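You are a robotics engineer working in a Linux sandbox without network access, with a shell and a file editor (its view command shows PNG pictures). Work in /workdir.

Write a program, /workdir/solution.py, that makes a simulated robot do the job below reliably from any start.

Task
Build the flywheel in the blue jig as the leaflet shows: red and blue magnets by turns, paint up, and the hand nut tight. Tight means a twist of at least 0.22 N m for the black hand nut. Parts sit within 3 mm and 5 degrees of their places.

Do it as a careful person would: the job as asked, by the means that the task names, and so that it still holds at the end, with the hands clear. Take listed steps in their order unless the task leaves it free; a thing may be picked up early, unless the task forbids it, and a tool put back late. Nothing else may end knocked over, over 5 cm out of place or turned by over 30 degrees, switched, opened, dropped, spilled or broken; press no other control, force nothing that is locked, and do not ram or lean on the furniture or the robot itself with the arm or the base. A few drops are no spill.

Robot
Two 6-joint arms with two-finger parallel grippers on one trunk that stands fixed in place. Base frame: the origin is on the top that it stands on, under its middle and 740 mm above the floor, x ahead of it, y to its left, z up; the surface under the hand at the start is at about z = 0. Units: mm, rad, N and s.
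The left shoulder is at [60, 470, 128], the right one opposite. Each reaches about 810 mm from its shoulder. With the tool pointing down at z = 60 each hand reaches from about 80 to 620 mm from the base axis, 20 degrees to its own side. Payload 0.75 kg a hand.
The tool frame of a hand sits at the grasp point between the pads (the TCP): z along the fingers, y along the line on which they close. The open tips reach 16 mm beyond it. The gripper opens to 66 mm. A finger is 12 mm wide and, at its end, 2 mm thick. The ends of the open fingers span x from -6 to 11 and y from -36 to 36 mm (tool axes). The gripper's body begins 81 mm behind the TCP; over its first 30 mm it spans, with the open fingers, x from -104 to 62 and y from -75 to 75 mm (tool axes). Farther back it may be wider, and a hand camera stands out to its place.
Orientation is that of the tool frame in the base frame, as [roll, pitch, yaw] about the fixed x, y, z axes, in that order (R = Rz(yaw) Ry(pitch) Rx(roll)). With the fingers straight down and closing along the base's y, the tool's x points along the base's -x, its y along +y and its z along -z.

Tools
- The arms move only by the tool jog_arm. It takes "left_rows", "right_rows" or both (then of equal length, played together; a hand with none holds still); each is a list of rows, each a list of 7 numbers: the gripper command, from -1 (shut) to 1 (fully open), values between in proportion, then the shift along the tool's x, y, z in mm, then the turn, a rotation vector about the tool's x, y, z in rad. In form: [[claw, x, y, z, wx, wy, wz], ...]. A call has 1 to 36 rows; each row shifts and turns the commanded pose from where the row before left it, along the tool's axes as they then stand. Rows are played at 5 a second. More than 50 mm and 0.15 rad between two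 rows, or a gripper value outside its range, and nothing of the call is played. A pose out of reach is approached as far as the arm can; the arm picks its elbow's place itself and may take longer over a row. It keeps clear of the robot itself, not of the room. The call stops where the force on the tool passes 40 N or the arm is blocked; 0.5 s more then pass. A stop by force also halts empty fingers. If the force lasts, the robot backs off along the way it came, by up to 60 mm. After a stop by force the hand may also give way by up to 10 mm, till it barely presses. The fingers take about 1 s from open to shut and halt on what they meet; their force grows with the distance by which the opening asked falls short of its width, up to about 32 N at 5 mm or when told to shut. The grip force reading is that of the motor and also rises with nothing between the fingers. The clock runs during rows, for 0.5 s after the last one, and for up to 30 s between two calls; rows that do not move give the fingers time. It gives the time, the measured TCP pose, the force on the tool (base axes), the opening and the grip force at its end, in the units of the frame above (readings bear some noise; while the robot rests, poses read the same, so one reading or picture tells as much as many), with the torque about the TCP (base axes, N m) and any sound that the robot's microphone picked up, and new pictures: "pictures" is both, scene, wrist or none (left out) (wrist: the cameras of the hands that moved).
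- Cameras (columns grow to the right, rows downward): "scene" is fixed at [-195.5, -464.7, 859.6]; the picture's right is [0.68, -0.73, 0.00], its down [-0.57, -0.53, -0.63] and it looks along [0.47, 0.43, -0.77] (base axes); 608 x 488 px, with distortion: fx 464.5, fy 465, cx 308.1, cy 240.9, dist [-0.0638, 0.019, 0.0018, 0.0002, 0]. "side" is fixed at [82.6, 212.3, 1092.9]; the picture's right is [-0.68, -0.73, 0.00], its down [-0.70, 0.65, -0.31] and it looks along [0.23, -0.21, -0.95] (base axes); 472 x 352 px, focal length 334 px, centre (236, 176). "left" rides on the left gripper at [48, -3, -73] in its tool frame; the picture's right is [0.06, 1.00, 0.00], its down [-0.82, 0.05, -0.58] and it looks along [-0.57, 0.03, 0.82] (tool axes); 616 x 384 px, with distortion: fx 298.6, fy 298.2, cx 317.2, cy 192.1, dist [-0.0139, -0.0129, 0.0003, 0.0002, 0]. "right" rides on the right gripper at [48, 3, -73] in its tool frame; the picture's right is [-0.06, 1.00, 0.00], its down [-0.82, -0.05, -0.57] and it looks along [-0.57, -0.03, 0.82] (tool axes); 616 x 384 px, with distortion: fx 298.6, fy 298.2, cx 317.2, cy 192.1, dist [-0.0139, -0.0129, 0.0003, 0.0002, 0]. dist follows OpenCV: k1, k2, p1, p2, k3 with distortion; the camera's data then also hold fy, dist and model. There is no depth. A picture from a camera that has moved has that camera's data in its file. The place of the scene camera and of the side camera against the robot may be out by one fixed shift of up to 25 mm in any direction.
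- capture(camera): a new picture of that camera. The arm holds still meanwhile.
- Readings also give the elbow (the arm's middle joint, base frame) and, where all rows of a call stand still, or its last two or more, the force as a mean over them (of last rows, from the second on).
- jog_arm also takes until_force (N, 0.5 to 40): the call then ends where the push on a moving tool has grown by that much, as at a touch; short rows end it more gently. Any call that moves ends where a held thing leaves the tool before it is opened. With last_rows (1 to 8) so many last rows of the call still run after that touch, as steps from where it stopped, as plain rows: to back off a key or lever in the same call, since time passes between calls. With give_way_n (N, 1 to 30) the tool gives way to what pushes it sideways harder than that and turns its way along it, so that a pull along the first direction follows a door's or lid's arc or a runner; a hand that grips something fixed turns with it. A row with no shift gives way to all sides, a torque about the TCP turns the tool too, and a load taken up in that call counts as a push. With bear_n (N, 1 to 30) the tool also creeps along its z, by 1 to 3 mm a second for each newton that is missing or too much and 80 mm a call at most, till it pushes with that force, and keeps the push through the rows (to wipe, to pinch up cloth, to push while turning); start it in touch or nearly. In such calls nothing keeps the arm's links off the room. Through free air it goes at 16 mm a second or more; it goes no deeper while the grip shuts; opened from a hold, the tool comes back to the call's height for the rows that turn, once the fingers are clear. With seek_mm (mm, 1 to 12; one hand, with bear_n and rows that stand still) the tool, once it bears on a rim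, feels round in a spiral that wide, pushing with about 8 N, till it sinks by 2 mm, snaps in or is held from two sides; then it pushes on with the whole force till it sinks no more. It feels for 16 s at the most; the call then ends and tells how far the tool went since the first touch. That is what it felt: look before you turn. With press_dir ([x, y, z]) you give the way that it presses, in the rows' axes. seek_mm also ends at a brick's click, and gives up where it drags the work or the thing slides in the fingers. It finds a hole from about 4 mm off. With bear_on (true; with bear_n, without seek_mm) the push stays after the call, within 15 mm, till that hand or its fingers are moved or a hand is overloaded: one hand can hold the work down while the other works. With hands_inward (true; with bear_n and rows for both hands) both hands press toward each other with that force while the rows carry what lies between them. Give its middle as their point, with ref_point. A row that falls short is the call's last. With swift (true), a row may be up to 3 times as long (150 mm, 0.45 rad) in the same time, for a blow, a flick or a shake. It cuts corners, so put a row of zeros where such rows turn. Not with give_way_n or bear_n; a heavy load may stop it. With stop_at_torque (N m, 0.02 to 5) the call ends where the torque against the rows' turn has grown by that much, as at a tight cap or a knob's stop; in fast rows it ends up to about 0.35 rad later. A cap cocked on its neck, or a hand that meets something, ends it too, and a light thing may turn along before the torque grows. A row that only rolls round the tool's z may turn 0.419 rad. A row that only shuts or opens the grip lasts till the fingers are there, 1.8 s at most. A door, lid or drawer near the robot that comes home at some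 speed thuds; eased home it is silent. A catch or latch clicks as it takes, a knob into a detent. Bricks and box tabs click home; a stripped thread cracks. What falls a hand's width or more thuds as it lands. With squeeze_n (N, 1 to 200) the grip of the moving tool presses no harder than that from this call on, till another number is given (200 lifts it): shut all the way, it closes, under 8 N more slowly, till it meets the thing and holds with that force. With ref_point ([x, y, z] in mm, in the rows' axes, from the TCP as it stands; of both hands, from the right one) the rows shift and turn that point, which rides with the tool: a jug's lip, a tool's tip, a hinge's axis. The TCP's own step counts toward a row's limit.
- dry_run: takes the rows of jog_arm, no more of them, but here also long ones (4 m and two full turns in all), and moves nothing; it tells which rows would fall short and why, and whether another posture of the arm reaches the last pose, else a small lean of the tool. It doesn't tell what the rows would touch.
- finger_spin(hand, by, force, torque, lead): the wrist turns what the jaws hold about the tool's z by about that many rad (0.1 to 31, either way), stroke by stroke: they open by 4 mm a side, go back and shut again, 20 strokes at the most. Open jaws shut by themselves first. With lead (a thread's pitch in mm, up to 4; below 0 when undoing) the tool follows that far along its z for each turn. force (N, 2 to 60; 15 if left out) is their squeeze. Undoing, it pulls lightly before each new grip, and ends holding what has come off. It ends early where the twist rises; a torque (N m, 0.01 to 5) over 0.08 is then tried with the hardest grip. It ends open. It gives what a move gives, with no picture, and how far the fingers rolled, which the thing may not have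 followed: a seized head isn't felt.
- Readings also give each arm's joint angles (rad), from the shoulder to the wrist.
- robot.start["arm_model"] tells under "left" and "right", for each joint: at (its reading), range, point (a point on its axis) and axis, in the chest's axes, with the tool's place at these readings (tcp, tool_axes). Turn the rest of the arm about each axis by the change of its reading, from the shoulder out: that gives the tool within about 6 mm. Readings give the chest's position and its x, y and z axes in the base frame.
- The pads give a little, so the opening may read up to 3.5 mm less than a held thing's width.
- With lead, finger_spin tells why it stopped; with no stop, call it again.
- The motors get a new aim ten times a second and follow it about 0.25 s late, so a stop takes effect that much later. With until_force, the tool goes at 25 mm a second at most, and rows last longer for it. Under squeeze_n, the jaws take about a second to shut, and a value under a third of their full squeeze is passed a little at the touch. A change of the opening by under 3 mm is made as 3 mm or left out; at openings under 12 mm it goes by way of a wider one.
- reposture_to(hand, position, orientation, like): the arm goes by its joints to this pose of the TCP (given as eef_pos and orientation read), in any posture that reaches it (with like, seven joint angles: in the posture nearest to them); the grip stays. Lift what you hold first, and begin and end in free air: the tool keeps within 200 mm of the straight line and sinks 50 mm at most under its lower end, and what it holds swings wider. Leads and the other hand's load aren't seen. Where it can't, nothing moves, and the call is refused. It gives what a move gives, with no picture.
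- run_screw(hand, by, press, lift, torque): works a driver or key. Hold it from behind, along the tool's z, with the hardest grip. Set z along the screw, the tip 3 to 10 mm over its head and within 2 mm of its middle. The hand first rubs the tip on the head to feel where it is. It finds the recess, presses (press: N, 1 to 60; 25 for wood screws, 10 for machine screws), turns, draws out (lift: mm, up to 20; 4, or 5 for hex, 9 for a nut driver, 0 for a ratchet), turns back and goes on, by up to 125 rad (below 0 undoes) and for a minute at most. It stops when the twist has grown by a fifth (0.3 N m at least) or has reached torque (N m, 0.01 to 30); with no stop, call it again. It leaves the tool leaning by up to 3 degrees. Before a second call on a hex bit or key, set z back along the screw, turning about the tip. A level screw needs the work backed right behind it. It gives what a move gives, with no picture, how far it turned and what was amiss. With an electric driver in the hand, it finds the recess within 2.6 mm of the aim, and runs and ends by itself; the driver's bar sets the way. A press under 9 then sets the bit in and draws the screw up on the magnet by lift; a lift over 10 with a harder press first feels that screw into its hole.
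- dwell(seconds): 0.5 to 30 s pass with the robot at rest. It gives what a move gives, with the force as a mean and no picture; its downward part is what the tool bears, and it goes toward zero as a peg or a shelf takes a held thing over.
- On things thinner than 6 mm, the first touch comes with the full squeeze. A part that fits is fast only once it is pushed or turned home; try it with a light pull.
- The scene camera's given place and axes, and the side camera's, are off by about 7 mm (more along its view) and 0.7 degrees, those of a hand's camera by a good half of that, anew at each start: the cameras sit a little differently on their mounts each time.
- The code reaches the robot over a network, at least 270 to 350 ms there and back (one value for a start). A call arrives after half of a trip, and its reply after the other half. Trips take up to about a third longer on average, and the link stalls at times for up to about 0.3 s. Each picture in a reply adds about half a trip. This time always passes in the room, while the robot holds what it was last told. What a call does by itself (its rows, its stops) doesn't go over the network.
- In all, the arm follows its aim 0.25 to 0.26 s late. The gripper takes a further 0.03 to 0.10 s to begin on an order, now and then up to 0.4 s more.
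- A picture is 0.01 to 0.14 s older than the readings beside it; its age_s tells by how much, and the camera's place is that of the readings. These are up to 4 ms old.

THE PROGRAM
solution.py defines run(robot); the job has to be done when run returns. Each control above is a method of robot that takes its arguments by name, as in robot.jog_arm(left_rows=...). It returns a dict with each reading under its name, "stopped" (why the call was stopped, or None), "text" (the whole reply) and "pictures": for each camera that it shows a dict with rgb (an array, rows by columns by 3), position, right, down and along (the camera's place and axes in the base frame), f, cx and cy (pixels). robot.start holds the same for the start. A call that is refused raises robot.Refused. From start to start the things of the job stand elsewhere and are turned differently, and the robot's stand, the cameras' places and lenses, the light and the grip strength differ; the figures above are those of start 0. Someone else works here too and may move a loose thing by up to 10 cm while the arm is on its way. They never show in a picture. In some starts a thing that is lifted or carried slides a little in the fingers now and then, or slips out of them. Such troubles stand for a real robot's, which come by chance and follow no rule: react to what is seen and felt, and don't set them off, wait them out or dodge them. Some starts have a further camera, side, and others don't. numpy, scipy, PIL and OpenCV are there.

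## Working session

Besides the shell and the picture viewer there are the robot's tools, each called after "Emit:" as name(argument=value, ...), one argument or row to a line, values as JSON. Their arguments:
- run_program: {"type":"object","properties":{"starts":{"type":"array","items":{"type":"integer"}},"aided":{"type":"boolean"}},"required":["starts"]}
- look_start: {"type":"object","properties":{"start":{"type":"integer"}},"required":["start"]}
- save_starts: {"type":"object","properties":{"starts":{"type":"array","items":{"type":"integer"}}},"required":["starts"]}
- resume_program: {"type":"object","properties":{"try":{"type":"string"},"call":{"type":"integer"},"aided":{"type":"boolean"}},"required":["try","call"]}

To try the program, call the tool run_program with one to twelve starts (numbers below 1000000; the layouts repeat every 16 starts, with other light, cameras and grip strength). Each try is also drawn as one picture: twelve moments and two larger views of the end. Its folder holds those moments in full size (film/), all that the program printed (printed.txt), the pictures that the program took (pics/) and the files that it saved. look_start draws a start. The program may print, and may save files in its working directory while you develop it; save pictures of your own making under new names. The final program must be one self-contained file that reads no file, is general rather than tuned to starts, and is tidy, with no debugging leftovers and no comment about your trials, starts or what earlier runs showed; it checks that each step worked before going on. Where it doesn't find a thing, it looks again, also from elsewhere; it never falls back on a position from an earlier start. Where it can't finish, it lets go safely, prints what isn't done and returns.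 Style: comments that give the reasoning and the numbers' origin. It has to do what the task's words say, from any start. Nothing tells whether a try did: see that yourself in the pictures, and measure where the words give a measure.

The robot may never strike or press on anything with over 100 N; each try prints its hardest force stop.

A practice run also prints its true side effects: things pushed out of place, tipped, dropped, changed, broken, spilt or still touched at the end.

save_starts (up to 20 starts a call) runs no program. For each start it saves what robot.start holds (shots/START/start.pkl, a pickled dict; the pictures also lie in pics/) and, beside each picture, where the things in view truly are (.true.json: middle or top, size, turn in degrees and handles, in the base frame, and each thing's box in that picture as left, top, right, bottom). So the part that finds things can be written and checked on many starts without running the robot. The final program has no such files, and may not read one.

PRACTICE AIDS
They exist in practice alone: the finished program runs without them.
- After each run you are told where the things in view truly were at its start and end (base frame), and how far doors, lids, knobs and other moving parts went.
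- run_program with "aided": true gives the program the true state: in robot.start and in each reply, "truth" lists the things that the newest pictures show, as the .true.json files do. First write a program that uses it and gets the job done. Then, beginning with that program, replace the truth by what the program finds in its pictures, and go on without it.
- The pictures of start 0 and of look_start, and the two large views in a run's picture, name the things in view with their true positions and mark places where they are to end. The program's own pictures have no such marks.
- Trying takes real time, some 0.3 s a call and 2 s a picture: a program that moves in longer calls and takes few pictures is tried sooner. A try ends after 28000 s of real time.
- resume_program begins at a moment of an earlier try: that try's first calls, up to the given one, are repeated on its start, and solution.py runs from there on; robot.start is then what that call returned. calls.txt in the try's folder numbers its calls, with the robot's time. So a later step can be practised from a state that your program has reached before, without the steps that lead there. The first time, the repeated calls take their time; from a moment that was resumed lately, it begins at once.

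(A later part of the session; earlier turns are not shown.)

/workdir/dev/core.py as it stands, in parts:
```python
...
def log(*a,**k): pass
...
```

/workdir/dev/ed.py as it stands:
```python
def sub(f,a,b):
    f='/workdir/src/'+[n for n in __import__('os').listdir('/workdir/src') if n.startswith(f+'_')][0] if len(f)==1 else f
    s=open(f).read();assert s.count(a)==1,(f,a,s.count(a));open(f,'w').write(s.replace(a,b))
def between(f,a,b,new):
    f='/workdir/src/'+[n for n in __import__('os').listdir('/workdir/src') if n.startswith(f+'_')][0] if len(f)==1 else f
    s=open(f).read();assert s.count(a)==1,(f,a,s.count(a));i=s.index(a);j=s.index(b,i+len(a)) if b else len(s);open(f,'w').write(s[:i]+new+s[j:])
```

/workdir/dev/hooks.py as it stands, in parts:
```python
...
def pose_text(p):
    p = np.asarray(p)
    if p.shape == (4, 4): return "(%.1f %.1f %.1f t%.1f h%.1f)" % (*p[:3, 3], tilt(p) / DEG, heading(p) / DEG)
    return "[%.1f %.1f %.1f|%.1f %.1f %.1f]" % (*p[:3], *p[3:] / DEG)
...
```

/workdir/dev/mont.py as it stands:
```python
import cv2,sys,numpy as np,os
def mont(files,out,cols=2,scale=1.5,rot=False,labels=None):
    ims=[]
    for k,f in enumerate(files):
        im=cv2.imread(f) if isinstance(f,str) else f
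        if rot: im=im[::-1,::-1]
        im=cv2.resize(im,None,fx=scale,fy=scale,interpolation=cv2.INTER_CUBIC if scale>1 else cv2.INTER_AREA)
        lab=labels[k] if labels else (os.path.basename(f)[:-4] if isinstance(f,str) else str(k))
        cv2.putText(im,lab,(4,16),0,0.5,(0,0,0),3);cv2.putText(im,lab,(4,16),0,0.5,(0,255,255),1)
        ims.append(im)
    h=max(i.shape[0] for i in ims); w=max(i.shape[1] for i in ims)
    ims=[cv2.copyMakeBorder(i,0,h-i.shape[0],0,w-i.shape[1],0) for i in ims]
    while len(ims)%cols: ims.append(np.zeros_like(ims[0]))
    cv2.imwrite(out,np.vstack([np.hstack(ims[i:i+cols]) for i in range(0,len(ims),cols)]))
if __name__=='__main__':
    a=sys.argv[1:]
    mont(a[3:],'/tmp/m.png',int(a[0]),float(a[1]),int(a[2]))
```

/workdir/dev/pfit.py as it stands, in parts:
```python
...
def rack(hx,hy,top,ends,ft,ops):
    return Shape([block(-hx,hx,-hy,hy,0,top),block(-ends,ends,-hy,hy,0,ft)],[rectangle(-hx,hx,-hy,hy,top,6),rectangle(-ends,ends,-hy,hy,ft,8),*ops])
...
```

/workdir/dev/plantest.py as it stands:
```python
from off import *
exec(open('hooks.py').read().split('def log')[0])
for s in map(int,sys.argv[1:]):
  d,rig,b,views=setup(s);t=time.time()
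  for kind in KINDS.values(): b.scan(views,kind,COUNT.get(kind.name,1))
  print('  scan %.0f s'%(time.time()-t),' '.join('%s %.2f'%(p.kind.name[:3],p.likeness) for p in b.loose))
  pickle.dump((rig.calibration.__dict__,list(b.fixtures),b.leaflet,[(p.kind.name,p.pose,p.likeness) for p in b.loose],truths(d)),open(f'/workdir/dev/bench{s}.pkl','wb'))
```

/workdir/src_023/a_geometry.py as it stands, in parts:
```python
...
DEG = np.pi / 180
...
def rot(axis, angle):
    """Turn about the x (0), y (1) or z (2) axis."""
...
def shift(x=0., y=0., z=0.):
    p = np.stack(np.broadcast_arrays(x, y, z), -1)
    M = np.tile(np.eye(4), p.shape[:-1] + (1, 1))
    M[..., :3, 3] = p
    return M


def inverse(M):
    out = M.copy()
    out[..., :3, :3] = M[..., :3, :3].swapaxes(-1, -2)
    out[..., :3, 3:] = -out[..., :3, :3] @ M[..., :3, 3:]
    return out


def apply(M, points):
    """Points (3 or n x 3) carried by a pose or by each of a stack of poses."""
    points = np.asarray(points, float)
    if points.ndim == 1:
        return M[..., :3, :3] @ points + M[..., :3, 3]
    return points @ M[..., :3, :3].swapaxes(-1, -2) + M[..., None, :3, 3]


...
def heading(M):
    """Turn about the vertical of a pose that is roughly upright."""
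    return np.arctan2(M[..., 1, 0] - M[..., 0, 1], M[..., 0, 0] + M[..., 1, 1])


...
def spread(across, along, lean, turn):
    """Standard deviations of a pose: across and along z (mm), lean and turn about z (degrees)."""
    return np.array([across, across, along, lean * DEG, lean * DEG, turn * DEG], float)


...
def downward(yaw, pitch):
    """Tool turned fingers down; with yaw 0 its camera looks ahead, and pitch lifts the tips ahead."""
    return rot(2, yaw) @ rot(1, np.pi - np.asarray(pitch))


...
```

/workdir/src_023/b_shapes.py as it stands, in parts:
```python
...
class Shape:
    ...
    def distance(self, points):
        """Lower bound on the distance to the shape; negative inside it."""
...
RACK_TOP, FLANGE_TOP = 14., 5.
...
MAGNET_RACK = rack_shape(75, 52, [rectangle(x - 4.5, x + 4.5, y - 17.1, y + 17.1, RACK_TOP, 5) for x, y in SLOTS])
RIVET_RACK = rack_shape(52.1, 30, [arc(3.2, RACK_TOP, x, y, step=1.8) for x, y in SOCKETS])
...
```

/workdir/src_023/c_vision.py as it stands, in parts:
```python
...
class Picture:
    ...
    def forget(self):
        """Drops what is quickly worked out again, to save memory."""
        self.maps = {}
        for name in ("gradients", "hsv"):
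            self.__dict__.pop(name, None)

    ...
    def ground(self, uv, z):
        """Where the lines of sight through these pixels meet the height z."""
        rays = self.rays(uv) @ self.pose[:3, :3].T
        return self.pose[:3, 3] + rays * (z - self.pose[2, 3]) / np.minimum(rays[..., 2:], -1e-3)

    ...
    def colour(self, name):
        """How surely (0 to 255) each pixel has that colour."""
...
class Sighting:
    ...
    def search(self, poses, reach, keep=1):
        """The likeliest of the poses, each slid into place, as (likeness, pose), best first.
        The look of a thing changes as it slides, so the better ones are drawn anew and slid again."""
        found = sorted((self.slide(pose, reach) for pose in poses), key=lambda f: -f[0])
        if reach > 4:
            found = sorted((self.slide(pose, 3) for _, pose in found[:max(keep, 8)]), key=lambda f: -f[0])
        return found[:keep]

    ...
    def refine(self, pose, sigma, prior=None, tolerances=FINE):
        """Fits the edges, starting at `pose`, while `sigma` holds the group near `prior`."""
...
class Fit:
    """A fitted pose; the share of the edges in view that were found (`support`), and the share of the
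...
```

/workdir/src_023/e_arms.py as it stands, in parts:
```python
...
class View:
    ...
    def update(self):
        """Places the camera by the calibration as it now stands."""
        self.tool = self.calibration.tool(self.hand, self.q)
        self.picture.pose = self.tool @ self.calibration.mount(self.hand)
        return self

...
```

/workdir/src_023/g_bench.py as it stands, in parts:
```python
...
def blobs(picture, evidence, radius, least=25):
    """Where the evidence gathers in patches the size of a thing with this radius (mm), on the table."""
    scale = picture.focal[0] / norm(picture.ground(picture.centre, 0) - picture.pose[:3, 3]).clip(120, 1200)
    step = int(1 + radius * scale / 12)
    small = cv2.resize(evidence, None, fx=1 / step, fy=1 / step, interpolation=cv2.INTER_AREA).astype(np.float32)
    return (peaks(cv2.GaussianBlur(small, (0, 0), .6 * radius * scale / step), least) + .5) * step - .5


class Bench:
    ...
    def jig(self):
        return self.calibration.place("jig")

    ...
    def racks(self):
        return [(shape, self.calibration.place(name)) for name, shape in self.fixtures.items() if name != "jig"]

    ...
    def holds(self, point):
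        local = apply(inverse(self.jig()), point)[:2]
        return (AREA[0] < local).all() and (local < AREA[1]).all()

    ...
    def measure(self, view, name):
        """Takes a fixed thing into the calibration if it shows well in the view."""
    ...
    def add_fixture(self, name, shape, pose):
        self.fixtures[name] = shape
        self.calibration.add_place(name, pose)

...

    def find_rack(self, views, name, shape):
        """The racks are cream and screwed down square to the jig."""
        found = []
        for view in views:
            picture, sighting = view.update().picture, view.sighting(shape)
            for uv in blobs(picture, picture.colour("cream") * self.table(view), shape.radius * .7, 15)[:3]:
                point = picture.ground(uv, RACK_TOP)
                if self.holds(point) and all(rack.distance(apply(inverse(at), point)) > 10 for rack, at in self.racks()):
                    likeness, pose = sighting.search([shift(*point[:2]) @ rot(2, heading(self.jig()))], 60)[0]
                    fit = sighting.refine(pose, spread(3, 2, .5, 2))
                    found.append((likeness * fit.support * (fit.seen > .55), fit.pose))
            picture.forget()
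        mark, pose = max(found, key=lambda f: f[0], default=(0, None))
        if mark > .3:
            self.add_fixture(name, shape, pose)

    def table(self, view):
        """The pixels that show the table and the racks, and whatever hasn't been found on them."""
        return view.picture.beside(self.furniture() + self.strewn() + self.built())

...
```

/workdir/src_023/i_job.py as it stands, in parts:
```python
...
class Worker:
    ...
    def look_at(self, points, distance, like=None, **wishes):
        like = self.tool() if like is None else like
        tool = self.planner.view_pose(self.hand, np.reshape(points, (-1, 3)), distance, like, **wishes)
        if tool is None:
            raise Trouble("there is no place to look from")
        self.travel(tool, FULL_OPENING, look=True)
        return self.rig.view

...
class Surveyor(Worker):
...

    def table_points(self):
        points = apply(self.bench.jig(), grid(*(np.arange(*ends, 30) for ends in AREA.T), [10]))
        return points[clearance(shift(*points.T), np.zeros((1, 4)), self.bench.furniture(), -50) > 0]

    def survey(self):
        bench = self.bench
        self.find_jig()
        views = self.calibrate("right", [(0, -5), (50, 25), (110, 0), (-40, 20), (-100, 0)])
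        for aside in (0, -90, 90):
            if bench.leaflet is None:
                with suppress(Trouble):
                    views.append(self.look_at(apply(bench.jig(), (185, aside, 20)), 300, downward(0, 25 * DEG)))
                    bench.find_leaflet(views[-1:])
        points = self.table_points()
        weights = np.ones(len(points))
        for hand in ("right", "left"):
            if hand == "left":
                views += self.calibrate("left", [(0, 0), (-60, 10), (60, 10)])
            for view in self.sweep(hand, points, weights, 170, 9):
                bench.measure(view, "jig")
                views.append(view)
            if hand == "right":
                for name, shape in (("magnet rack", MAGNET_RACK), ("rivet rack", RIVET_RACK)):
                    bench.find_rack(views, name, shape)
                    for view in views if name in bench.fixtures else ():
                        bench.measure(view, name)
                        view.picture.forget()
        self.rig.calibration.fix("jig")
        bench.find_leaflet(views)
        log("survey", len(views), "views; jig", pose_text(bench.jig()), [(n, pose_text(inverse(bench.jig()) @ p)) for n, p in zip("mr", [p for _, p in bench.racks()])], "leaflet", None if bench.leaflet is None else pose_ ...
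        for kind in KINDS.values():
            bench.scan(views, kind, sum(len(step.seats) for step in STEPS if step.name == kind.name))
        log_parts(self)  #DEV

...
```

```bash
cd /workdir && grep -n -A22 "^class Fit" src/c_*.py; cat src/h_*.py
```

```text
304:class Fit:
305-    """A fitted pose; the share of the edges in view that were found (`support`), and the share of the
306-    edges that were in view (`seen`). `information` and `pull` keep what the picture alone says."""
307-
308-    def __init__(self, pose, weights=np.zeros(1), seen=0., information=None, pull=None):
309-        self.pose, self.support, self.seen = pose, weights.mean(), seen
310-        self.evidence = (weights - .3).sum()  # an edge at a wrong place finds a weight of about 0.3
311-        self.information, self.pull, self.likeness = information, pull, 0.
312-
313-    @property
314-    def mark(self):
315-        return self.likeness * self.support


# ---------------------------------------------------------------- planning

SLACK = .055  # the hand may lean 3 degrees more than meant, so what is far from the tips needs more room
LONGEST_REACH = 594.  # of the wrist from the shoulder, with the elbow still a little bent
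RELEASE = 4.  # how far the fingers open to let go; less than 3 mm isn't carried out
VIEW_RAY = np.array([-np.sin(22 * DEG), 0, np.cos(22 * DEG)])  # the middle of what the fingers leave free
# Points of the tool, each with the distance that the robot keeps between it and the lowest 47 mm
# of the shoulder's upright axis. Mapped with dry_run, to about 8 mm.
GUARDS = np.array([(0, -42, -12, 124), (0, 42, -12, 124), (0, -42, -76, 143), (0, 42, -76, 143), (0, 0, -150, 175)])


def swept_points(opening, held=None):
    """Points of the hand and of what it holds, each with the room that it needs."""
    points = hand_points(opening)
    points = np.c_[points, SLACK * (TIP - points[:, 2])]
    return points if held is None else np.vstack([points, np.c_[held.corners(), np.zeros(len(held.corners()))][::2]])


def clearance(tools, points, obstacles, table=0., enough=20):
    """For each pose of the tool, how near these points of it come to the table or an obstacle."""
    world, slack = apply(tools, points[:, :3]), points[:, 3] + np.zeros((len(tools), 1))
    room, low, high = world[..., 2] - table, world.min((0, 1)), world.max((0, 1))
    for shape, pose in obstacles:
        middle, bound = apply(pose, shape.middle), shape.bound + enough
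        if norm(np.clip(middle, low, high) - middle) < bound:
            near = world[..., 2] < apply(pose, shape.corners)[:, 2].max() + enough + slack if bound < 1e3 else room < 1e4
            near[near] = norm(world[near] - middle) < bound + slack[near]
            room[near] = np.minimum(room[near], shape.distance(apply(inverse(pose), world[near])))
    return (room - slack).min(-1)


def foot_room(hand, tools):
    """How far poses of the tool are from where the robot would hold it back, to guard the arm's own foot."""
    points = apply(tools, GUARDS[:, :3]) - SHOULDER[hand] * (1, 1, 0)
    points[..., 2] = np.maximum(points[..., 2] - 47, 0)
    return (norm(points) - GUARDS[:, 3]).min(-1)


def lean_cost(tools):
    return ((np.pi - tilt(tools)) / (25 * DEG)) ** 2


def shoulder_load(hand, kind, poses):
    return 9.81e-3 * kind.mass * norm((poses[..., :3, 3] - SHOULDER[hand])[..., :2])


def room_cost(room, least=.4, wanted=4.5):
    return np.where(room < least, np.inf, 3 * np.clip(1 - room / wanted, 0, 1) ** 2)


def cheapest(costs, extra, batch=60, budget=900):
    """The index with the least sum of `costs` and `extra(indices)`, and that sum. `extra` is slow
    and never negative, so it is asked only about those that can still win by a margin."""
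    order, best = np.argsort(costs), (None, np.inf)
    for first in range(0, len(order), batch):
        some = order[first:first + batch]
        some = some[costs[some] < best[1] - .1]
        if not len(some) or first > budget and best[0] is not None:
            break
        totals = costs[some] + extra(some)
        if totals.min() < best[1]:
            best = some[totals.argmin()], totals.min()
    return best


def hold_poses(hold, part, pitches):
    """The tool's poses for a hold, at each pitch about each of its closing lines that lies about level."""
    turned = part.pose @ rot(1, 90 * DEG * hold.endwise) @ rot(2, np.array(hold.azimuths) * DEG)
    turned = turned[abs(turned[:, 2, 0]) < max(.15, abs(turned[:, 2, 0]).min() + .01)]
    points = apply(turned, hold.point) if hold.round_axis else apply(part.pose, hold.point) + np.zeros((len(turned), 1))
    y = turned[:, :3, 0]
    z = unit(y * y[:, 2:] - UP)
    level = shift(*points.T)
    level[:, :3, :3] = np.stack([np.cross(y, z), y, z], -1) @ rot(0, hold.lean * DEG)[:3, :3]
    if hold.spins:
        return level @ shift(z=hold.dip - TIP)
    # The lowest corner of the pad lies `dip` under the point, though above the part's floor, and the
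    # point is midway across the pad at its height.
    dip = np.clip(points[:, 2] - part.corners()[:, 2].min() - .8, 1, hold.dip)[:, None]
    c, s = np.cos(pitches), np.sin(pitches)
    corner = np.where(s > 0, PAD_FAR, PAD_NEAR)
    near = dip / (c + NEAR_SLOPE * s)
    far = dip / (c - FAR_SLOPE * s)
    across = np.minimum(dip / (abs(s) + 1e-9), PAD_NEAR - PAD_FAR)  # along the tip's edge, then up the other side
    near = np.where(s > 0, near * (1 - across * abs(s) / dip), near)
    far = np.where(s > 0, far, far * (1 - across * abs(s) / dip))
    x = corner + np.where(s > 0, across, -across) / 2 + (NEAR_SLOPE * near - FAR_SLOPE * far) / 2
    return (level[:, None] @ rot(1, pitches) @ shift(-x, 0, (near + far) / 2 - TIP)).reshape(-1, 4, 4)


@dataclass
class Plan:
    """How a part is taken and where it is put."""
    hand: str
    hold: Hold
    grip: np.ndarray  # the tool's pose in the part's frame
    opening: float
    goal: int  # which of the poses asked for
    cost: float
    spot: np.ndarray = None  # where it is stood on the table, if it doesn't go straight to its seat


class Planner:
    def __init__(self, calibration, bench):
        self.calibration, self.bench = calibration, bench

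    def posture_cost(self, hand, tools, rises=(0, 40), burden=0.):
        """Near its limits an arm follows badly, and a strongly turned wrist is the least well calibrated.
        The shoulder stalls at about 12 N m, of which `burden` comes from the load."""
        tools = shift(z=np.array(rises))[:, None] @ tools
        q = self.calibration.joints(hand, tools)
        margin, room = joint_margin(q).min(0), foot_room(hand, tools).min(0)
        folded = np.clip(1 - to_polar(q[0])[:, 1] / 200, 0, 1)
        strain = np.maximum(weight_torques(hand, q[0])[:, 1] + burden - 10, 0) / 1.6
        costs = (3 * np.clip(1 - margin / .4, 0, 1) ** 2 + 6 * np.clip(1 - room / 30, 0, 1) ** 2 + 8 * folded ** 2
                 + 3 * strain ** 2 + .5 * (q[0, :, 5] / np.pi) ** 2 + .3 * q[0, :, 3] ** 2)
        return np.where((margin < .06) | (room < 2) | (strain > 1), np.inf, costs)

    def grips(self, hand, part, seating):
        """The ways in which the hand can take the part, as (cost, hold, opening, tool in the part's frame).
        Of those that the part's symmetry makes the same, only the best is kept."""
        if part.hold:
            return [(0, part.hold, part.hold.width, inverse(part.pose))] * (part.hold.seats or not seating)
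        upright, burden = tilt(part.pose) < 20 * DEG, shoulder_load(hand, part.kind, part.pose)
        pitches = (np.arange(-40, 41, 10) if upright else np.arange(-50, 51, 4)) * DEG
        obstacles, found = self.bench.obstacles(but=part) + [(part.kind.shape, part.pose)], {}
        for number, hold in enumerate(part.kind.holds):
            tools = hold_poses(hold, part, pitches)
            slope = abs(tools[:, 2, 1])
            costs = hold.cost + lean_cost(tools) + 6 * slope + self.posture_cost(hand, tools, burden=burden)
            for tried in part.shunned:
                costs += 2 * (norm(difference(tried, tools)[:, 3:]) < .6)
            costs[slope > .75] = np.inf
            tools, costs = tools[costs < np.inf], costs[costs < np.inf]
            if not len(tools) or seating and not hold.seats:
                continue
            grips = inverse(part.pose) @ tools
            azimuths = np.arctan2(grips[:, 1, 1], grips[:, 0, 1]) + .01
            keys = np.c_[azimuths % (2 * np.pi / part.kind.symmetry) // .26, np.arctan2(grips[:, 2, 0], -grips[:, 2, 2]) // .06 + .5]
            for gap in (5, 2.5):
                # The tips may come right down to the table; the soft arm takes no harm from a touch.
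                rooms = clearance(tools, swept_points(hold.width + 2 * gap), obstacles, table=-3)
                for key, cost, grip in zip(keys, costs + room_cost(rooms), grips):
                    if cost < found.get((number, *key), (np.inf,))[0]:
                        found[(number, *key)] = cost, hold, hold.width + 2 * gap, grip
                tight = rooms < 2
                tools, costs, keys, grips = tools[tight], costs[tight], keys[tight], grips[tight]
                if not tight.any():
                    break
        return list(found.values())

    def plan(self, hand, part, grips, goals, goal_costs):
        """The best way for the hand to bring the part into one of these poses by one of these grips, or None."""
        if not grips:
            return None
        tools = (goals @ np.array([g[3] for g in grips])[:, None]).reshape(-1, 4, 4)
        costs = (np.array([g[0] for g in grips])[:, None] + goal_costs).ravel() + lean_cost(tools)
        worth = np.argsort(costs)[:6000]
        worth = worth[tilt(tools[worth]) > np.pi - 52 * DEG]
        if not len(worth):
            return None
        burdens = shoulder_load(hand, part.kind, goals)[worth % len(goals)]
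        costs = costs[worth] + self.posture_cost(hand, tools[worth], burden=burdens)
        obstacles = self.bench.obstacles(but=part)

        def tightness(some):
            widths = np.array([grips[i // len(goals)][1].width for i in worth[some]])
            rooms = np.zeros(len(some))
            for width in set(widths):
                same = widths == width
                rooms[same] = clearance(tools[worth[some[same]]], swept_points(width + RELEASE), obstacles, table=-3)
            return room_cost(rooms)

        best, cost = cheapest(costs, tightness)
        if best is not None:
            _, hold, opening, grip = grips[worth[best] // len(goals)]
            return Plan(hand, hold, grip, opening, worth[best] % len(goals), cost)

    def free_spots(self, hands, radius, but=None):
        """Places on the table, the best first, with room for a part and in easy reach of these hands."""
        jig = self.bench.jig()
        spots = apply(jig, grid(range(-240, 200, 15), range(-400, 460, 15), [1]))
        rooms = clearance(shift(*spots.T), np.zeros((1, 4)), self.bench.obstacles(but), table=-1e3, enough=radius + 60)
        reach = np.array([norm(spots - SHOULDER[hand] * (1, 1, 0)) for hand in hands])
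        costs = (norm(spots - jig[:3, 3]) / 400 + 3 * np.clip(1 - (rooms - radius) / 60, 0, 1) ** 2
                 + (np.clip(abs(reach - 380) - 90, 0, None) ** 2).sum(0) / 50 ** 2)
        costs[rooms < radius + 9] = np.inf
        chosen = []
        for i in np.argsort(costs)[:400]:
            if costs[i] < np.inf and all(norm(spots[i] - spot) > 40 for spot in chosen):
                chosen.append(spots[i] - UP)
        return chosen[:8]

    def stagings(self, hand, part, attitude=None):
        """Yields plans that put the part on a free place, upright or in that attitude."""
        kind, grips = part.kind, self.grips(hand, part, False)
        for spot in self.free_spots({hand, "right"}, norm(kind.shape.corners[:, :2]).max(), part):
            poses, costs = shift(*spot) @ turns(18) @ kind.looks(99, attitude)[0], np.zeros(18)
            if attitude is not None:
                # A part on its side is stood up by a hand that leans halfway toward its top, which has to be possible.
                tools = shift(*spot) @ downward(np.arctan2(-poses[:, 1, 2], -poses[:, 0, 2]), 48 * DEG) @ shift(z=-TIP)
                rooms = clearance(tools, swept_points(45), self.bench.obstacles(part), table=-1e3)
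                costs = 3 * self.posture_cost(hand, tools) + room_cost(rooms, 5, 20)
            plan = self.plan(hand, part, grips, poses, costs)
            if plan:
                plan.spot = poses[plan.goal]
                yield plan

    def camera_poses(self, hand, point, distances, yaws, pitches):
        """Tool poses that show the point in the free part of the picture, and their distances."""
        distance, yaw, pitch = grid(distances, yaws, pitches).T
        target = self.calibration.mount(hand)[:3, 3] + distance[:, None] * VIEW_RAY
        return shift(*point) @ downward(yaw, pitch) @ shift(*-target.T), distance

    def view_pose(self, hand, points, distance, like, but=None, slant=0., unlike=()):
        """A pose from which to see the points from about that far, turned as nearly as may be like `like`.
        The line of sight leans by `slant` or more, and differs from those of the cameras `unlike`."""
        middle = points.mean(0)
        tools, distances = self.camera_poses(hand, middle, distance * np.array([1, 1.25, 1.6, 2.1, 2.7]),
                                             np.arange(0, 360, 15) * DEG, np.arange(-20, 61, 10) * DEG)
        eyes = apply(tools, self.calibration.mount(hand)[:3, 3])
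        costs = (self.posture_cost(hand, tools, [0]) + 5 * np.log(distances / distance) + lean_cost(tools) / 4
                 + norm(difference(like, tools)[:, 3:]) * (.7 if slant else 2)
                 + 12 * np.maximum(slant - np.arccos(unit(eyes - middle)[:, 2]), 0))
        for camera in unlike:
            costs += 8 * np.maximum(.8 - norm(unit(eyes - middle) - unit(camera[:3, 3] - middle)), 0)
        obstacles = self.bench.obstacles(but)

        def blocked(some):
            hidden = np.array([self.bench.hidden(points, eye, but).mean() for eye in eyes[some]])
            return room_cost(clearance(tools[some], swept_points(FULL_OPENING), obstacles, table=15), 8, 20) + 6 * hidden

        best = cheapest(costs, blocked, batch=8)[0]
        return None if best is None else tools[best]

    def press_pose(self, hand, point, but):
        """A pose in which the tips of the shut fingers are on the point, or None."""
        tools = shift(*point) @ downward(*grid(np.arange(0, 360, 15), [-10, 0, 10]).T * DEG) @ shift(-PAD_MIDDLE, 0, -TIP)
        rooms = clearance(shift(z=2) @ tools, swept_points(0), self.bench.obstacles(but))
        costs = self.posture_cost(hand, tools) + 4 * lean_cost(tools) + room_cost(rooms, -1, 2.5)
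        return tools[costs.argmin()] if costs.min() < np.inf else None

    def lookouts(self, hand, height):
        """Poses all over the hand's reach from which to search the table."""
        bearing, r, yaw, pitch = grid(np.arange(-100, 101, 14) * DEG, range(140, 600, 65),
                                      np.array([-80, -40, 0, 40, 80]) * DEG, np.array([-22, 5]) * DEG).T
        tools = shift(*SHOULDER[hand][:2], height) @ rot(2, bearing) @ shift(r) @ downward(yaw, pitch)
        tools = tools[self.posture_cost(hand, tools, [0]) < 2]
        return tools[clearance(tools, swept_points(FULL_OPENING), self.bench.obstacles()) > 15]

    def raised(self, hand, tool, points, level):
        """Joints along a straight rise that takes all the points above `level`; at full stretch the wrist draws in."""
        rise = max(0, level - apply(tool, points[:, :3])[:, 2].min())
        tools = shift(z=np.linspace(0, rise, 5)) @ tool
        wrists = tools[:, :3, 3] - HAND_LENGTH * tool[:3, 2] - SHOULDER[hand]
        excess = norm(wrists[:, :2]) - np.sqrt(np.maximum(max(LONGEST_REACH, norm(wrists[0])) ** 2 - wrists[:, 2] ** 2, 0))
        tools[:, :2, 3] -= unit(wrists[:, :2]) * np.maximum(excess, 0)[:, None]
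        return self.calibration.joints(hand, tools)

    def route(self, hand, start, goal, points):
        """Joints along a way from one pose to the other: up, across as low as is clear, and down.
        The lowest level passes over any part that hasn't been seen; low is best for one that slips."""
        obstacles, best = [(shape.filled, pose) for shape, pose in self.bench.obstacles()], (-np.inf, None)
        for level in (48, 80, 102, 140, 200, 290):
            up, down = (self.raised(hand, tool, points, level) for tool in (start, goal))
            ends = to_polar(np.array([up[-1], down[-1]]))
            for pull in (0, 90, 200):
                # The steps are short enough that no finger can skip over the stud.
                along = np.linspace(0, 1, 5 + int((abs(ends[1] - ends[0]) @ (500, 1, 1, 50, 100, 50) + 4.7 * pull) / 14))[:, None]
                polar = ends[0] + along * (ends[1] - ends[0])
                polar[:, 1] -= np.minimum(pull, np.maximum(polar[:, 1] - 180, 0)) * np.minimum(np.sin(np.pi * along[:, 0]) * 1.5, 1)
                across = from_polar(polar)
                tools = self.calibration.tool(hand, across)
                rooms = np.minimum(clearance(tools, points, obstacles, table=24), foot_room(hand, tools))
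                if joint_margin(across).min() < min(0, joint_margin(across[[0, -1]]).min()) - .01:
                    continue
                # Beside a tall thing, no level gives more room than the ends have.
                ends_room = rooms[[0, -1]].min() if level > 100 else np.inf
                if rooms.min() > max(min(12, ends_room - 1), 0):
                    return np.vstack([up, across, down[::-1]])
                if rooms.min() > max(best[0], min(0, ends_room - 2)) + 1:
                    best = rooms.min(), np.vstack([up, across, down[::-1]])
        if best[1] is None:
            raise Trouble("there is no clear way")
        return best[1]
```

```bash
cd /workdir && cat src/f_*.py; cat dev/hops.py dev/plan2.py
```

```text
# ------------------------------------------------------------------- parts

def turns(n, period=2 * np.pi):
    return rot(2, np.arange(n) * period / n)


@dataclass
class Hold:
    """A way to grip: the point between the pads and the closing line's azimuths, in the part's frame;
    the width there, and how far below that point the tips reach."""
    point: tuple
    width: float
    dip: float
    azimuths: tuple = (0, 180)
    round_axis: bool = False  # the point goes round with the azimuth
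    seats: bool = True  # the part can be set in with this hold
    cost: float = 0.
    spins: bool = False  # the part has to sit on the tool's own axis
    lean: float = 0.  # of the closing line, in degrees
    endwise: bool = False  # the closing line is the part's z, which frees one that lies close by something

    def fits(self, opening):
        """Whether shut fingers that read this opening hold the part. The pads give by a tenth to a fifth
        of a thin part's width, and by up to 3.5 mm."""
        return max(self.width - min(1.2 + .18 * self.width, 4.5), .8) < opening < self.width + 3

    @property
    def tips(self):
        """By how many degrees the part may tip about the tool's x. A ring that hangs by
        its wall pries the jaws apart, and a part that is gripped askew may settle on the pads."""
        return np.arange(-12, 13, 3) if self.round_axis else np.unique([0, self.lean / 2, self.lean])


@dataclass(eq=False)
class Kind:
    """A sort of part. The heights are those over its seat."""
    name: str
    shape: Shape
    tint: str  # the colour to search for, if it has one
    symmetry: int  # how many turns make it look and fit the same
    holds: list
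    mass: float  # kg, from the arm's sag
    hover: float  # the part and the fingers are clear of everything
    entry: float  # it meets its tight fit
    drops: tuple = (0,)  # it is let go where the fingers have room: as a rule, and at the most
    tumbled: tuple = ()  # the ways it can lie, other than upright
    laid: tuple = ()  # the ways in which it is let go to come to lie on its side
    mark: np.ndarray = None  # the few edges that tell its sixths of a turn apart
    tops: np.ndarray = None  # points at which it can be pressed home
    patience: int = 12  # how often it is tried in its fit before it is gripped anew

    @property
    def large(self):
        return bool(self.shape.radius > 30)

    def rise(self, pose):
        """How high the highest point of its underside is, in a pose that is about upright."""
        return (apply(pose, self.shape.corners)[:, 2] - self.shape.corners[:, 2]).max()

    def looks(self, step, attitude=None):
        """Poses about the vertical through its middle that cover the ways it can look, `step` mm apart at its rim."""
        symmetry = self.symmetry if attitude is None else 1
        count = 1 if symmetry == ROUND else int(np.clip(2 * np.pi / symmetry * self.shape.radius / step, 3, 72))
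        attitude = np.eye(4) if attitude is None else attitude
        lowest = apply(attitude, self.shape.corners)[:, 2].min()
        return turns(count, 2 * np.pi / symmetry) @ shift(*-apply(attitude, self.shape.middle)[:2], -lowest) @ attitude

    def leaning(self, pose, angles=(10, 20)):
        """The pose tipped every way by these angles (degrees), with its lowest point kept as high as it is."""
        poses = np.array([nudged(pose, np.r_[0, 0, 0, a * DEG * axis], self.shape.middle) for a in angles for axis in ring_of(1, 0, 8)])
        lowest = apply(poses, self.shape.corners)[..., 2].min(1)
        return shift(z=apply(pose, self.shape.corners)[:, 2].min() - lowest) @ poses

    def turned(self, sighting, pose):
        """The pose turned by the sixths that put the part's mark where the picture shows it."""
        if self.mark is None:
            return pose
        sighting = copy(sighting)
        sighting.members = [(self.shape.marked(self.mark), np.eye(4))]
        log("     marks", np.array([sighting.slide(p, .1)[0] for p in pose @ turns(6)]), level=2)  #DEV
        return max(pose @ turns(6), key=lambda turned: sighting.slide(turned, .1)[0])


ROUND, ALL_ROUND, NOTCHES = 24, range(0, 360, 15), range(30, 360, 60)


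def wall_holds(radius, z, width, dip, azimuths=ALL_ROUND):
    """Holds on a ring's wall, with the camera on either side."""
    return [Hold((radius * s, 0, z), width, dip, tuple(a + 90 - 90 * s for a in azimuths), round_axis=True) for s in (1, -1)]


def ring_of(radius, z, count, first=0.):
    return apply(rot(2, first * DEG) @ turns(count), (radius, 0, z))


def pitched(*angles):
    return tuple(rot(1, np.array(angles) * DEG))


def magnet_kind(colour):
    # The outer finger can't enter the cup, so a magnet is held by its top and falls the last 16 mm.
    # One that stands close to an arm's foot can only be gripped askew.
    return Kind(colour + " magnet", magnet_shape(colour), colour, 1,
                [Hold((0, 0, 20.5), 6.2, 3.5), Hold((.3, 0, 14), 32.7, 5, (90, 270), seats=False, cost=1),
                 Hold((0, 0, 12), 24, 5, seats=False, cost=2, endwise=True)]
                + [Hold((0, 0, 20), 6.6, 4, seats=False, cost=3, lean=lean) for lean in (-20, -14, 14, 20)],
                mass=.03, hover=42, entry=28.5, drops=(16, 18), tumbled=pitched(90, -90, 180), laid=pitched(90, -90, 110, -110),
                tops=ring_of(-.5, 24, 1), patience=7)


KINDS = {kind.name: kind for kind in (
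    Kind("cup", CUP, "brass", 2, wall_holds(53.85, 17, 3.3, 7), mass=.57, hover=66, entry=5.7, mark=PIN_HOLES,
         tops=ring_of(27, 4, 6)),
    Kind("cage", CAGE, "green", 8, wall_holds(43.6, 22, 2, 3.5, range(0, 360, 45)), mass=.02, hover=45, entry=30, drops=(11, 14),
         tops=ring_of(43.6, 26, 8, 22.5)),
    # The bar is too long to be gripped end to end, so one that lies across the far end of the reach is gripped askew.
    Kind("bar", BAR, "orange", 2, [Hold((x, 0, 7), 24, 4, (90, 270), cost=abs(x) / 15) for x in (0, -20, 20)]
         + [Hold((0, 0, 8), 24.5, 4, (90, 270), seats=False, cost=3, lean=lean) for lean in (-14, 14)],
         mass=.08, hover=38, entry=24, tops=ring_of(22, 12, 2)),
    magnet_kind("red"), magnet_kind("blue"),
    Kind("hub", HUB, "grey", 1, [Hold((0, 0, 16), 31, 6, ALL_ROUND)], mass=.22, hover=62, entry=23, mark=KEYWAY,
         tops=ring_of(28, 5, 6)),
    Kind("nut", NUT, "black", 6, [Hold((0, 0, 17), 34.5, 8, NOTCHES, spins=True), Hold((0, 0, 17), 34.5, 7, NOTCHES, seats=False)],
         mass=.03, hover=26, entry=10.7, drops=(8,)),
    Kind("liner", LINER, None, ROUND, wall_holds(43.75, 15.2, 7.4, 2.5), mass=.02, hover=32, entry=14.5, drops=(10.5,),
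         tops=ring_of(44, 16, 12)),
    # A rivet lies at 80 degrees on the level, and at 62 with its head on a rack's flange.
    Kind("rivet", RIVET, None, ROUND, [Hold((0, 0, 19.5), 11, 4.5, ALL_ROUND), Hold((0, 0, 11), 22, 4, seats=False, cost=4, endwise=True)],
         mass=.01, hover=34, entry=17, drops=(7, 11), tumbled=pitched(80, 62, 180), laid=pitched(80, 115, 130),
         tops=ring_of(0, 22, 1), patience=6))}


@dataclass(eq=False)
class Part:
    """`pose` is in the base frame for a loose part, in the jig's for a seated one, and in the tool's for a held one."""
    kind: Kind
    pose: np.ndarray
    likeness: float = 1.
    tries: int = 0  # at taking it up
    hold: Hold = None  # while it is held
    misses: int = 0  # at setting it in with this hold, or at finding it in its seat
    shunned: tuple = ()  # grips or views that have been tried
    seat: np.ndarray = None  # where the leaflet has it, once it is over its seat or in it
    firm: bool = False  # it has been felt to be home, or tight
    checked: bool = False  # it has been seen to be

    def middle(self):
        return apply(self.pose, self.kind.shape.middle)

    def corners(self):
        return apply(self.pose, self.kind.shape.corners)

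    def settle(self, pose):
        """Notes where in its play a part sits in its seat."""
        self.pose = shift(*pose[:2, 3], self.seat[2, 3]) @ rot(2, heading(pose))


@dataclass
class Step:
    """A step of the leaflet: a kind of part, its seats in the jig's frame, and the part that guides them."""
    name: str
    seats: np.ndarray
    guide: str = None


POCKETS = turns(8) @ shift(POCKET_RADIUS, 0, DISC_TOP + 5.5)
STEPS = [
    Step("cup", shift(z=[DISC_TOP])),
    Step("hub", shift(z=[DISC_TOP + 4])),
    # Opposite holes come first, as two rivets then line up the rest.
    Step("rivet", rot(2, np.array([90, 270, 30, 210, 150, 330]) * DEG) @ shift(27, 0, DISC_TOP - 8), "hub"),
    Step("cage", shift(z=[DISC_TOP + 4]), "cup"),
    Step("red magnet", POCKETS[0::2], "cage"),
    Step("blue magnet", POCKETS[1::2], "cage"),
    Step("liner", shift(z=[DISC_TOP + 15.5]), "cage"),
    Step("bar", shift(z=[DISC_TOP + 31.8]) @ rot(2, 90 * DEG)),
    Step("nut", shift(z=[DISC_TOP + 43.8]))]
"""hops.py KIND N SEED: plans for tumbled parts at random places, with ideal execution"""
from plan2 import *
import random
name,N=sys.argv[1],int(sys.argv[2]);rnd=random.Random(int(sys.argv[3]));kind=KINDS[name];k=[s.name for s in STEPS].index(name);step=STEPS[k]
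def trial(job,part,last):
    b=job.bench;trace=[];b.loose.append(part);seats=b.free_seats(step)
    if last: seats=seats[-kind.symmetry:]
    for hop in range(5):
        plan=job.choose(part,seats,nearer_hands(part.middle()))
        if not plan: return trace+['NONE']
        b.loose.remove(part);held=Part(kind,inverse(plan.grip),hold=plan.hold,tries=part.tries+1);job.hand=plan.hand;job.held=held
        p2=job.choose(held,seats,[plan.hand])
        if p2 and p2.spot is None: return trace+['%s seat %.1f lean %.0f'%(plan.hand[0],plan.cost,180-tilt(job.aim(b.jig()@seats[p2.goal%len(seats)]))/DEG)]
        if p2: spot=p2.spot
        else:
            job.put_down=lambda pose:pose
            spot=job.lay_down()
        trace.append('%s %.1f t%.0f'%(plan.hand[0],plan.cost,tilt(spot)/DEG));spot=spot if tilt(spot)<100*DEG else shift(*spot[:2,3])@rot(2,np.arctan2(spot[1,2],spot[0,2])+np.pi*(spot[2,0]>0))@kind.looks(99,kind.tumbled[int(spot[2,0]>0)])[0];part=Part(kind,spot,tries=held.tries);b.loose.append(part)
    return trace+['LOOP']
for n in range(N):
    s=rnd.randrange(16);job,_=bench_job(s);b=job.bench
    for st in STEPS[:k]: b.loose=[p for p in b.loose if p.kind.name!=st.name];b.seated+=[Part(KINDS[st.name],x,seat=x) for x in st.seats]
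    while True:
        at=apply(b.jig(),(rnd.uniform(-250,250),rnd.uniform(-420,100),0));att=rnd.choice(kind.tumbled[:-1]*3+kind.tumbled[-1:])
        pose=shift(*at)@rot(2,rnd.uniform(0,6.3))@kind.looks(99,att)[0]
        if clearance(shift(*at)[None],np.zeros((1,4)),b.obstacles(),-99)[0]>kind.shape.radius-3 and 140<norm((at-SHOULDER['right'])[:2])<600: break
    t=time.time();r=trial(job,Part(kind,pose),n%2)
    print(s,pose_text(pose),'d%.0f room %.0f'%(norm((at-SHOULDER['right'])[:2]),clearance(shift(*at)[None],np.zeros((1,4)),[o for o in b.obstacles() if o[1] is not pose],-99,99)[0]),'|'.join(r),'%.0fs'%(time.time()-t),flush=True)
"""plans on the benches stored by plantest.py"""
from off import *
exec(open('hooks.py').read().split('def log')[0])
def bench_job(s):
  rb=Fake();rb.start=load(s)['start'];job=Builder(rb);b=job.bench
  cal,fx,b.leaflet,loose,T=pickle.load(open(f'/workdir/dev/bench{s}.pkl','rb'));job.rig.calibration.__dict__.update(cal)
  b.fixtures={n:{'jig':JIG,'magnet rack':MAGNET_RACK,'rivet rack':RIVET_RACK}[n] for n in fx};b.loose=[Part(KINDS[k],p,l) for k,p,l in loose]
  return job,T
if __name__=='__main__':
 for s in map(int,sys.argv[1:]):
  job,T=bench_job(s);b=job.bench;rig=job.rig;print(s,pose_text(b.jig()))
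  for step in STEPS:
    kind=KINDS[step.name]
    for part in [p for p in b.loose if p.kind is kind]:
        t=time.time();seats=b.free_seats(step)
        plan=job.choose(part,seats,sorted(SIDE,key=lambda hand:norm(SHOULDER[hand]-part.middle())));k=0
        if not plan: print('  NO PLAN',kind.name,'%.2f'%part.likeness,pose_text(part.pose));b.loose.remove(part)
        else:
          t1=time.time();spot=plan.spot;msg=''
          job.hand=plan.hand;park=shift(*SHOULDER[job.hand][:2])@shift(240,0,200)@downward(0,0)
          v=job.planner.view_pose(plan.hand,part.middle()[None],125+kind.shape.radius,part.pose@plan.grip,part)
          try: job.planner.route(plan.hand,park,v,swept_points(66));job.planner.route(plan.hand,v,shift(z=30)@part.pose@plan.grip,swept_points(66))
          except Exception as e: msg='VIEW '+str(e)
          b.loose.remove(part);goal=(b.jig()@shift(z=kind.hover)@seats[plan.goal%len(seats)] if spot is None else spot)@plan.grip
          try: path=job.planner.route(plan.hand,shift(z=28)@part.pose@plan.grip,goal,swept_points(plan.hold.width,Part(kind,inverse(plan.grip))));top=apply(rig.calibration.tool(plan.hand,path[5:-5])@inverse(plan.grip),(0,0,0))[:,2].min()
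          except Trouble: top=-1
          if plan.cost>4.5 or spot is not None or top<0 or top>110 or msg: print(' ',kind.name,'%.2f'%part.likeness,pose_text(part.pose),plan.hand,'cost %.1f lean %.0f'%(plan.cost,180-tilt(part.pose@plan.grip)/DEG),plan.opening,'' if spot is None else 'STAGE','level %.0f'%top,msg)
          k=plan.goal%len(seats) if spot is None else 0
        p=Part(kind,seats[k],seat=seats[k]);b.seated.append(p)
```

```bash
cd /workdir/dev && export OMP_NUM_THREADS=1 && python3 - <<'E'
from ed import *
between('g','    def find_rack(self, views, name, shape):','    def table(self, view):','''    def spot_rack(self, views, shape):
        """The best fit of a rack in these views. The racks are cream and screwed down square to the jig."""
        fits = [Fit(None)]
        for view in views:
            picture, sighting = view.update().picture, view.sighting(shape)
            for uv in blobs(picture, picture.colour("cream") * self.table(view), shape.radius * .7, 15)[:3]:
                point = picture.ground(uv, RACK_TOP)
                if self.holds(point) and all(rack.distance(apply(inverse(at), point)) > 10 for rack, at in self.racks()):
                    likeness, pose = sighting.search([shift(*point[:2]) @ rot(2, heading(self.jig()))], 60)[0]
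                    fits.append(sighting.refine(pose, spread(3, 2, .5, 2)))
                    fits[-1].likeness = likeness * min(fits[-1].seen / .7, 1) ** .5
            picture.forget()
        return max(fits, key=lambda fit: fit.mark)

''')
sub('i','''            if hand == "right":
                for name, shape in (("magnet rack", MAGNET_RACK), ("rivet rack", RIVET_RACK)):
                    bench.find_rack(views, name, shape)
                    for view in views if name in bench.fixtures else ():
                        bench.measure(view, name)
                        view.picture.forget()
''','''            for name, shape in (("magnet rack", MAGNET_RACK), ("rivet rack", RIVET_RACK)):
                if name not in bench.fixtures:
                    self.find_rack(views, name, shape)
''')
sub('i','''    def table_points(self):''','''    def find_rack(self, views, name, shape):
        """A rack's slots repeat, so a view of a part of it may place it a slot off. It is looked at till it shows as a whole."""
        fit = self.bench.spot_rack(views, shape)
        for bearing in (90, -90, 0):
            if fit.mark > .15 and (fit.seen < .75 or fit.mark < .45):
                with suppress(Trouble):
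                    views.append(self.look_at(fit.pose[:3, 3], 260, downward(heading(fit.pose) + (90 + bearing) * DEG, 0)))
                    fit = max(fit, self.bench.spot_rack(views[-1:], shape), key=lambda f: f.mark * (1 + f.seen))
            log("  rack", name, "%.2f %.2f" % (fit.mark, fit.seen), fit.mark and pose_text(fit.pose))  #DEV
        if fit.mark > .3:
            self.bench.add_fixture(name, shape, fit.pose)
            for view in views:
                self.bench.measure(view, name)
                view.picture.forget()

    def table_points(self):''')
E
grep -n -A12 "^def downward" ../src/a_*.py; grep -n -B2 -A22 "^def magnet_rack\|^MAGNET_RACK\|^def rack" ../src/b_*.py | head -70; cat core.py | head -30
```

```text
105:def downward(yaw, pitch):
106-    """Tool turned fingers down; with yaw 0 its camera looks ahead, and pitch lifts the tips ahead."""
107-    return rot(2, yaw) @ rot(1, np.pi - np.asarray(pitch))
108-
109-
110-# -------------------------------------------------------------- kinematics
111-# Link lengths and joint ranges are those of robot.start["arm_model"].
112-
113-SIDE = {"left": 1, "right": -1}
114-SHOULDER = {hand: np.array([60., 470. * side, 128.]) for hand, side in SIDE.items()}
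115-AXES = (2, 1, 1, 2, 1, 2)
116-LINKS = shift(*np.array([[0, 0, 0], [0, 0, 0], [59.55, 0, 300], [0, 0, 200], [0, 0, 100], [0, 0, 200]]).T)
117-UPPER_ARM, ELBOW_OFFSET = np.hypot(59.55, 300), np.arctan2(59.55, 300)
213-
214-
215:def rack_shape(half_x, half_y, openings):
216-    """A tray with a flange at each end that is screwed down in its corners. Its hollows are 2.5 mm too wide, for errors."""
217-    ends, top = half_x + 17.7, RACK_TOP
218-    shape = Shape([block(-half_x, half_x, -half_y, half_y, 0, top), block(-ends, ends, -half_y, half_y, 0, FLANGE_TOP)],
219-                  [rectangle(-half_x, half_x, -half_y, half_y, top, 6), rectangle(-ends, ends, -half_y, half_y, FLANGE_TOP, 8),
220-                   *openings])
221-    shape.screws = np.c_[grid([9.5 - ends, ends - 9.5], [9 - half_y, half_y - 9]), np.full(4, FLANGE_TOP + 1)]
222-    boxes = [np.c_[edges[:, :2].min(0) - 2.5, edges[:, :2].max(0) + 2.5] for edges in openings]
223-    shape.hollows = Shape([block(*box.ravel(), 0, top) for box in boxes])
224-    return shape
225-
226-
227-RACK_TOP, FLANGE_TOP = 14., 5.
228-SLOTS, SOCKETS = grid([-63, -21, 21, 63], [-28, 28]), grid([-40, 0, 40], [-18, 18])
229:MAGNET_RACK = rack_shape(75, 52, [rectangle(x - 4.5, x + 4.5, y - 17.1, y + 17.1, RACK_TOP, 5) for x, y in SLOTS])
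230-RIVET_RACK = rack_shape(52.1, 30, [arc(3.2, RACK_TOP, x, y, step=1.8) for x, y in SOCKETS])
231-
232-
233-def leaflet_shape(lean, half=210., height=310.):
234-    """The board on its wedge; the origin is the middle of its foot, x points away from the reader.
235-    Its marks are the frame, the panels' lines and the dark blue jigs in the last two panels."""
236-    board = rot(1, lean)
237-
238-    def strokes(*corners):
239-        return carried(board, np.vstack([line((0, *a), (0, *b), 7) for a, b in zip(corners, corners[1:])]))
240-
241-    edges = [strokes((half, 190), (half, 4), (-half, 4), (-half, 190)), strokes((-4.5, 41), (-66.5, 18), (-95, 64)),
242-             strokes((-116, 14), (-185, 14), (-185, 83.5), (-116, 83.5), (-116, 14))]
243-    edges += [strokes((y, 12), (y, 188)) for y in (-101, 0, 101)] + [strokes((-202, z), (202, z)) for z in (100, 188)]
244-    blue = np.vstack([grid([0], [-122, -179], [21, 34, 63, 77]), [(0, -19, 42), (0, -62, 27), (0, -76, 46), (0, -86, 62)]])
245-    wedge = [(0, 0, -1, 0), (0, 0, 1, height * np.cos(lean)), (1, 0, 0, 190), (0, 1, 0, half), (0, -1, 0, half),
246-             (-np.cos(lean), 0, np.sin(lean), 0)]
247-    shape = Shape([(wedge, ANY_RADIUS)], edges, spots={"blue": apply(board, blue)})
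248-    shape.corners = np.vstack([apply(board, grid([0], [-half, half], [0, height])), grid([190], [-half, half], [0])])
249-    return shape
250-
251-
import glob,sys,pickle,time
sys.path.insert(0,'/workdir/dev')
DEV_LIMITS={}
def log(*a,**k): pass
def snap(*a,**k): pass
for _f in sorted(glob.glob('/workdir/src/[a-z]_*.py')): exec(compile(''.join('\n' if l.rstrip().endswith('#FINAL') else l for l in open(_f)),_f,'exec'))
from mont import mont
np.set_printoptions(precision=2,suppress=True,linewidth=190)
RUNS={s:glob.glob(f'/workdir/runs/00[67]_start{s}/log.pkl')[0] for s in range(16)}
def load(run):
    d=pickle.load(open(RUNS[run] if isinstance(run,int) else glob.glob(f'/workdir/runs/{run}*/log.pkl')[0],'rb'))
    return d if isinstance(d,dict) else dict(log=d)
def overlay(items,scale=3,crop=True,pad=10,gamma=1):
    """items: (sighting, pose[, colour])"""
    pic=items[0][0].picture;im=cv2.resize((255*(pic.rgb[...,::-1]/255.)**gamma).astype(np.uint8),None,fx=scale,fy=scale,interpolation=cv2.INTER_CUBIC);U=[]
    for it in items:
        s,pose=it[:2];uv=s.drawn(pose,s.edges(pose))[0];U.append((uv+.5)*scale-.5)
        for u,ok in zip(U[-1],s.usable(uv)):
            if abs(u).max()<1e4 and ok: cv2.circle(im,(int(round(u[0])),int(round(u[1]))),1,it[2] if len(it)>2 else (0,0,255),-1)
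    if crop and sum(map(len,U)):
        U=np.vstack(U);x0,y0=np.maximum(U.min(0)-pad*scale,0).astype(int);x1,y1=np.maximum(U.max(0)+pad*scale,0).astype(int)
        if im[y0:y1,x0:x1].size: im=im[y0:y1,x0:x1]
    return np.ascontiguousarray(im[::-1,::-1])
def tiles(ims,out='/tmp/m.png',cols=6,size=300,labels=None):
    mont([cv2.resize(i,None,fx=size/max(i.shape[:2]),fy=size/max(i.shape[:2]),interpolation=cv2.INTER_AREA) for i in ims],out,cols,1,labels=labels)
def reading(r,hand):
    M=np.eye(4);M[:3,:3]=Rotation.from_euler('xyz',r[hand+'_orientation']).as_matrix();M[:3,3]=r[hand+'_eef_pos'];return M
def prepared(s):
    d=pickle.load(open(f'/tmp/prep{s}.pkl','rb'))
    for v in d['views']: v['p']=p=Picture(v['data']);p.pose=v['cam'];p.free=v['free']
```

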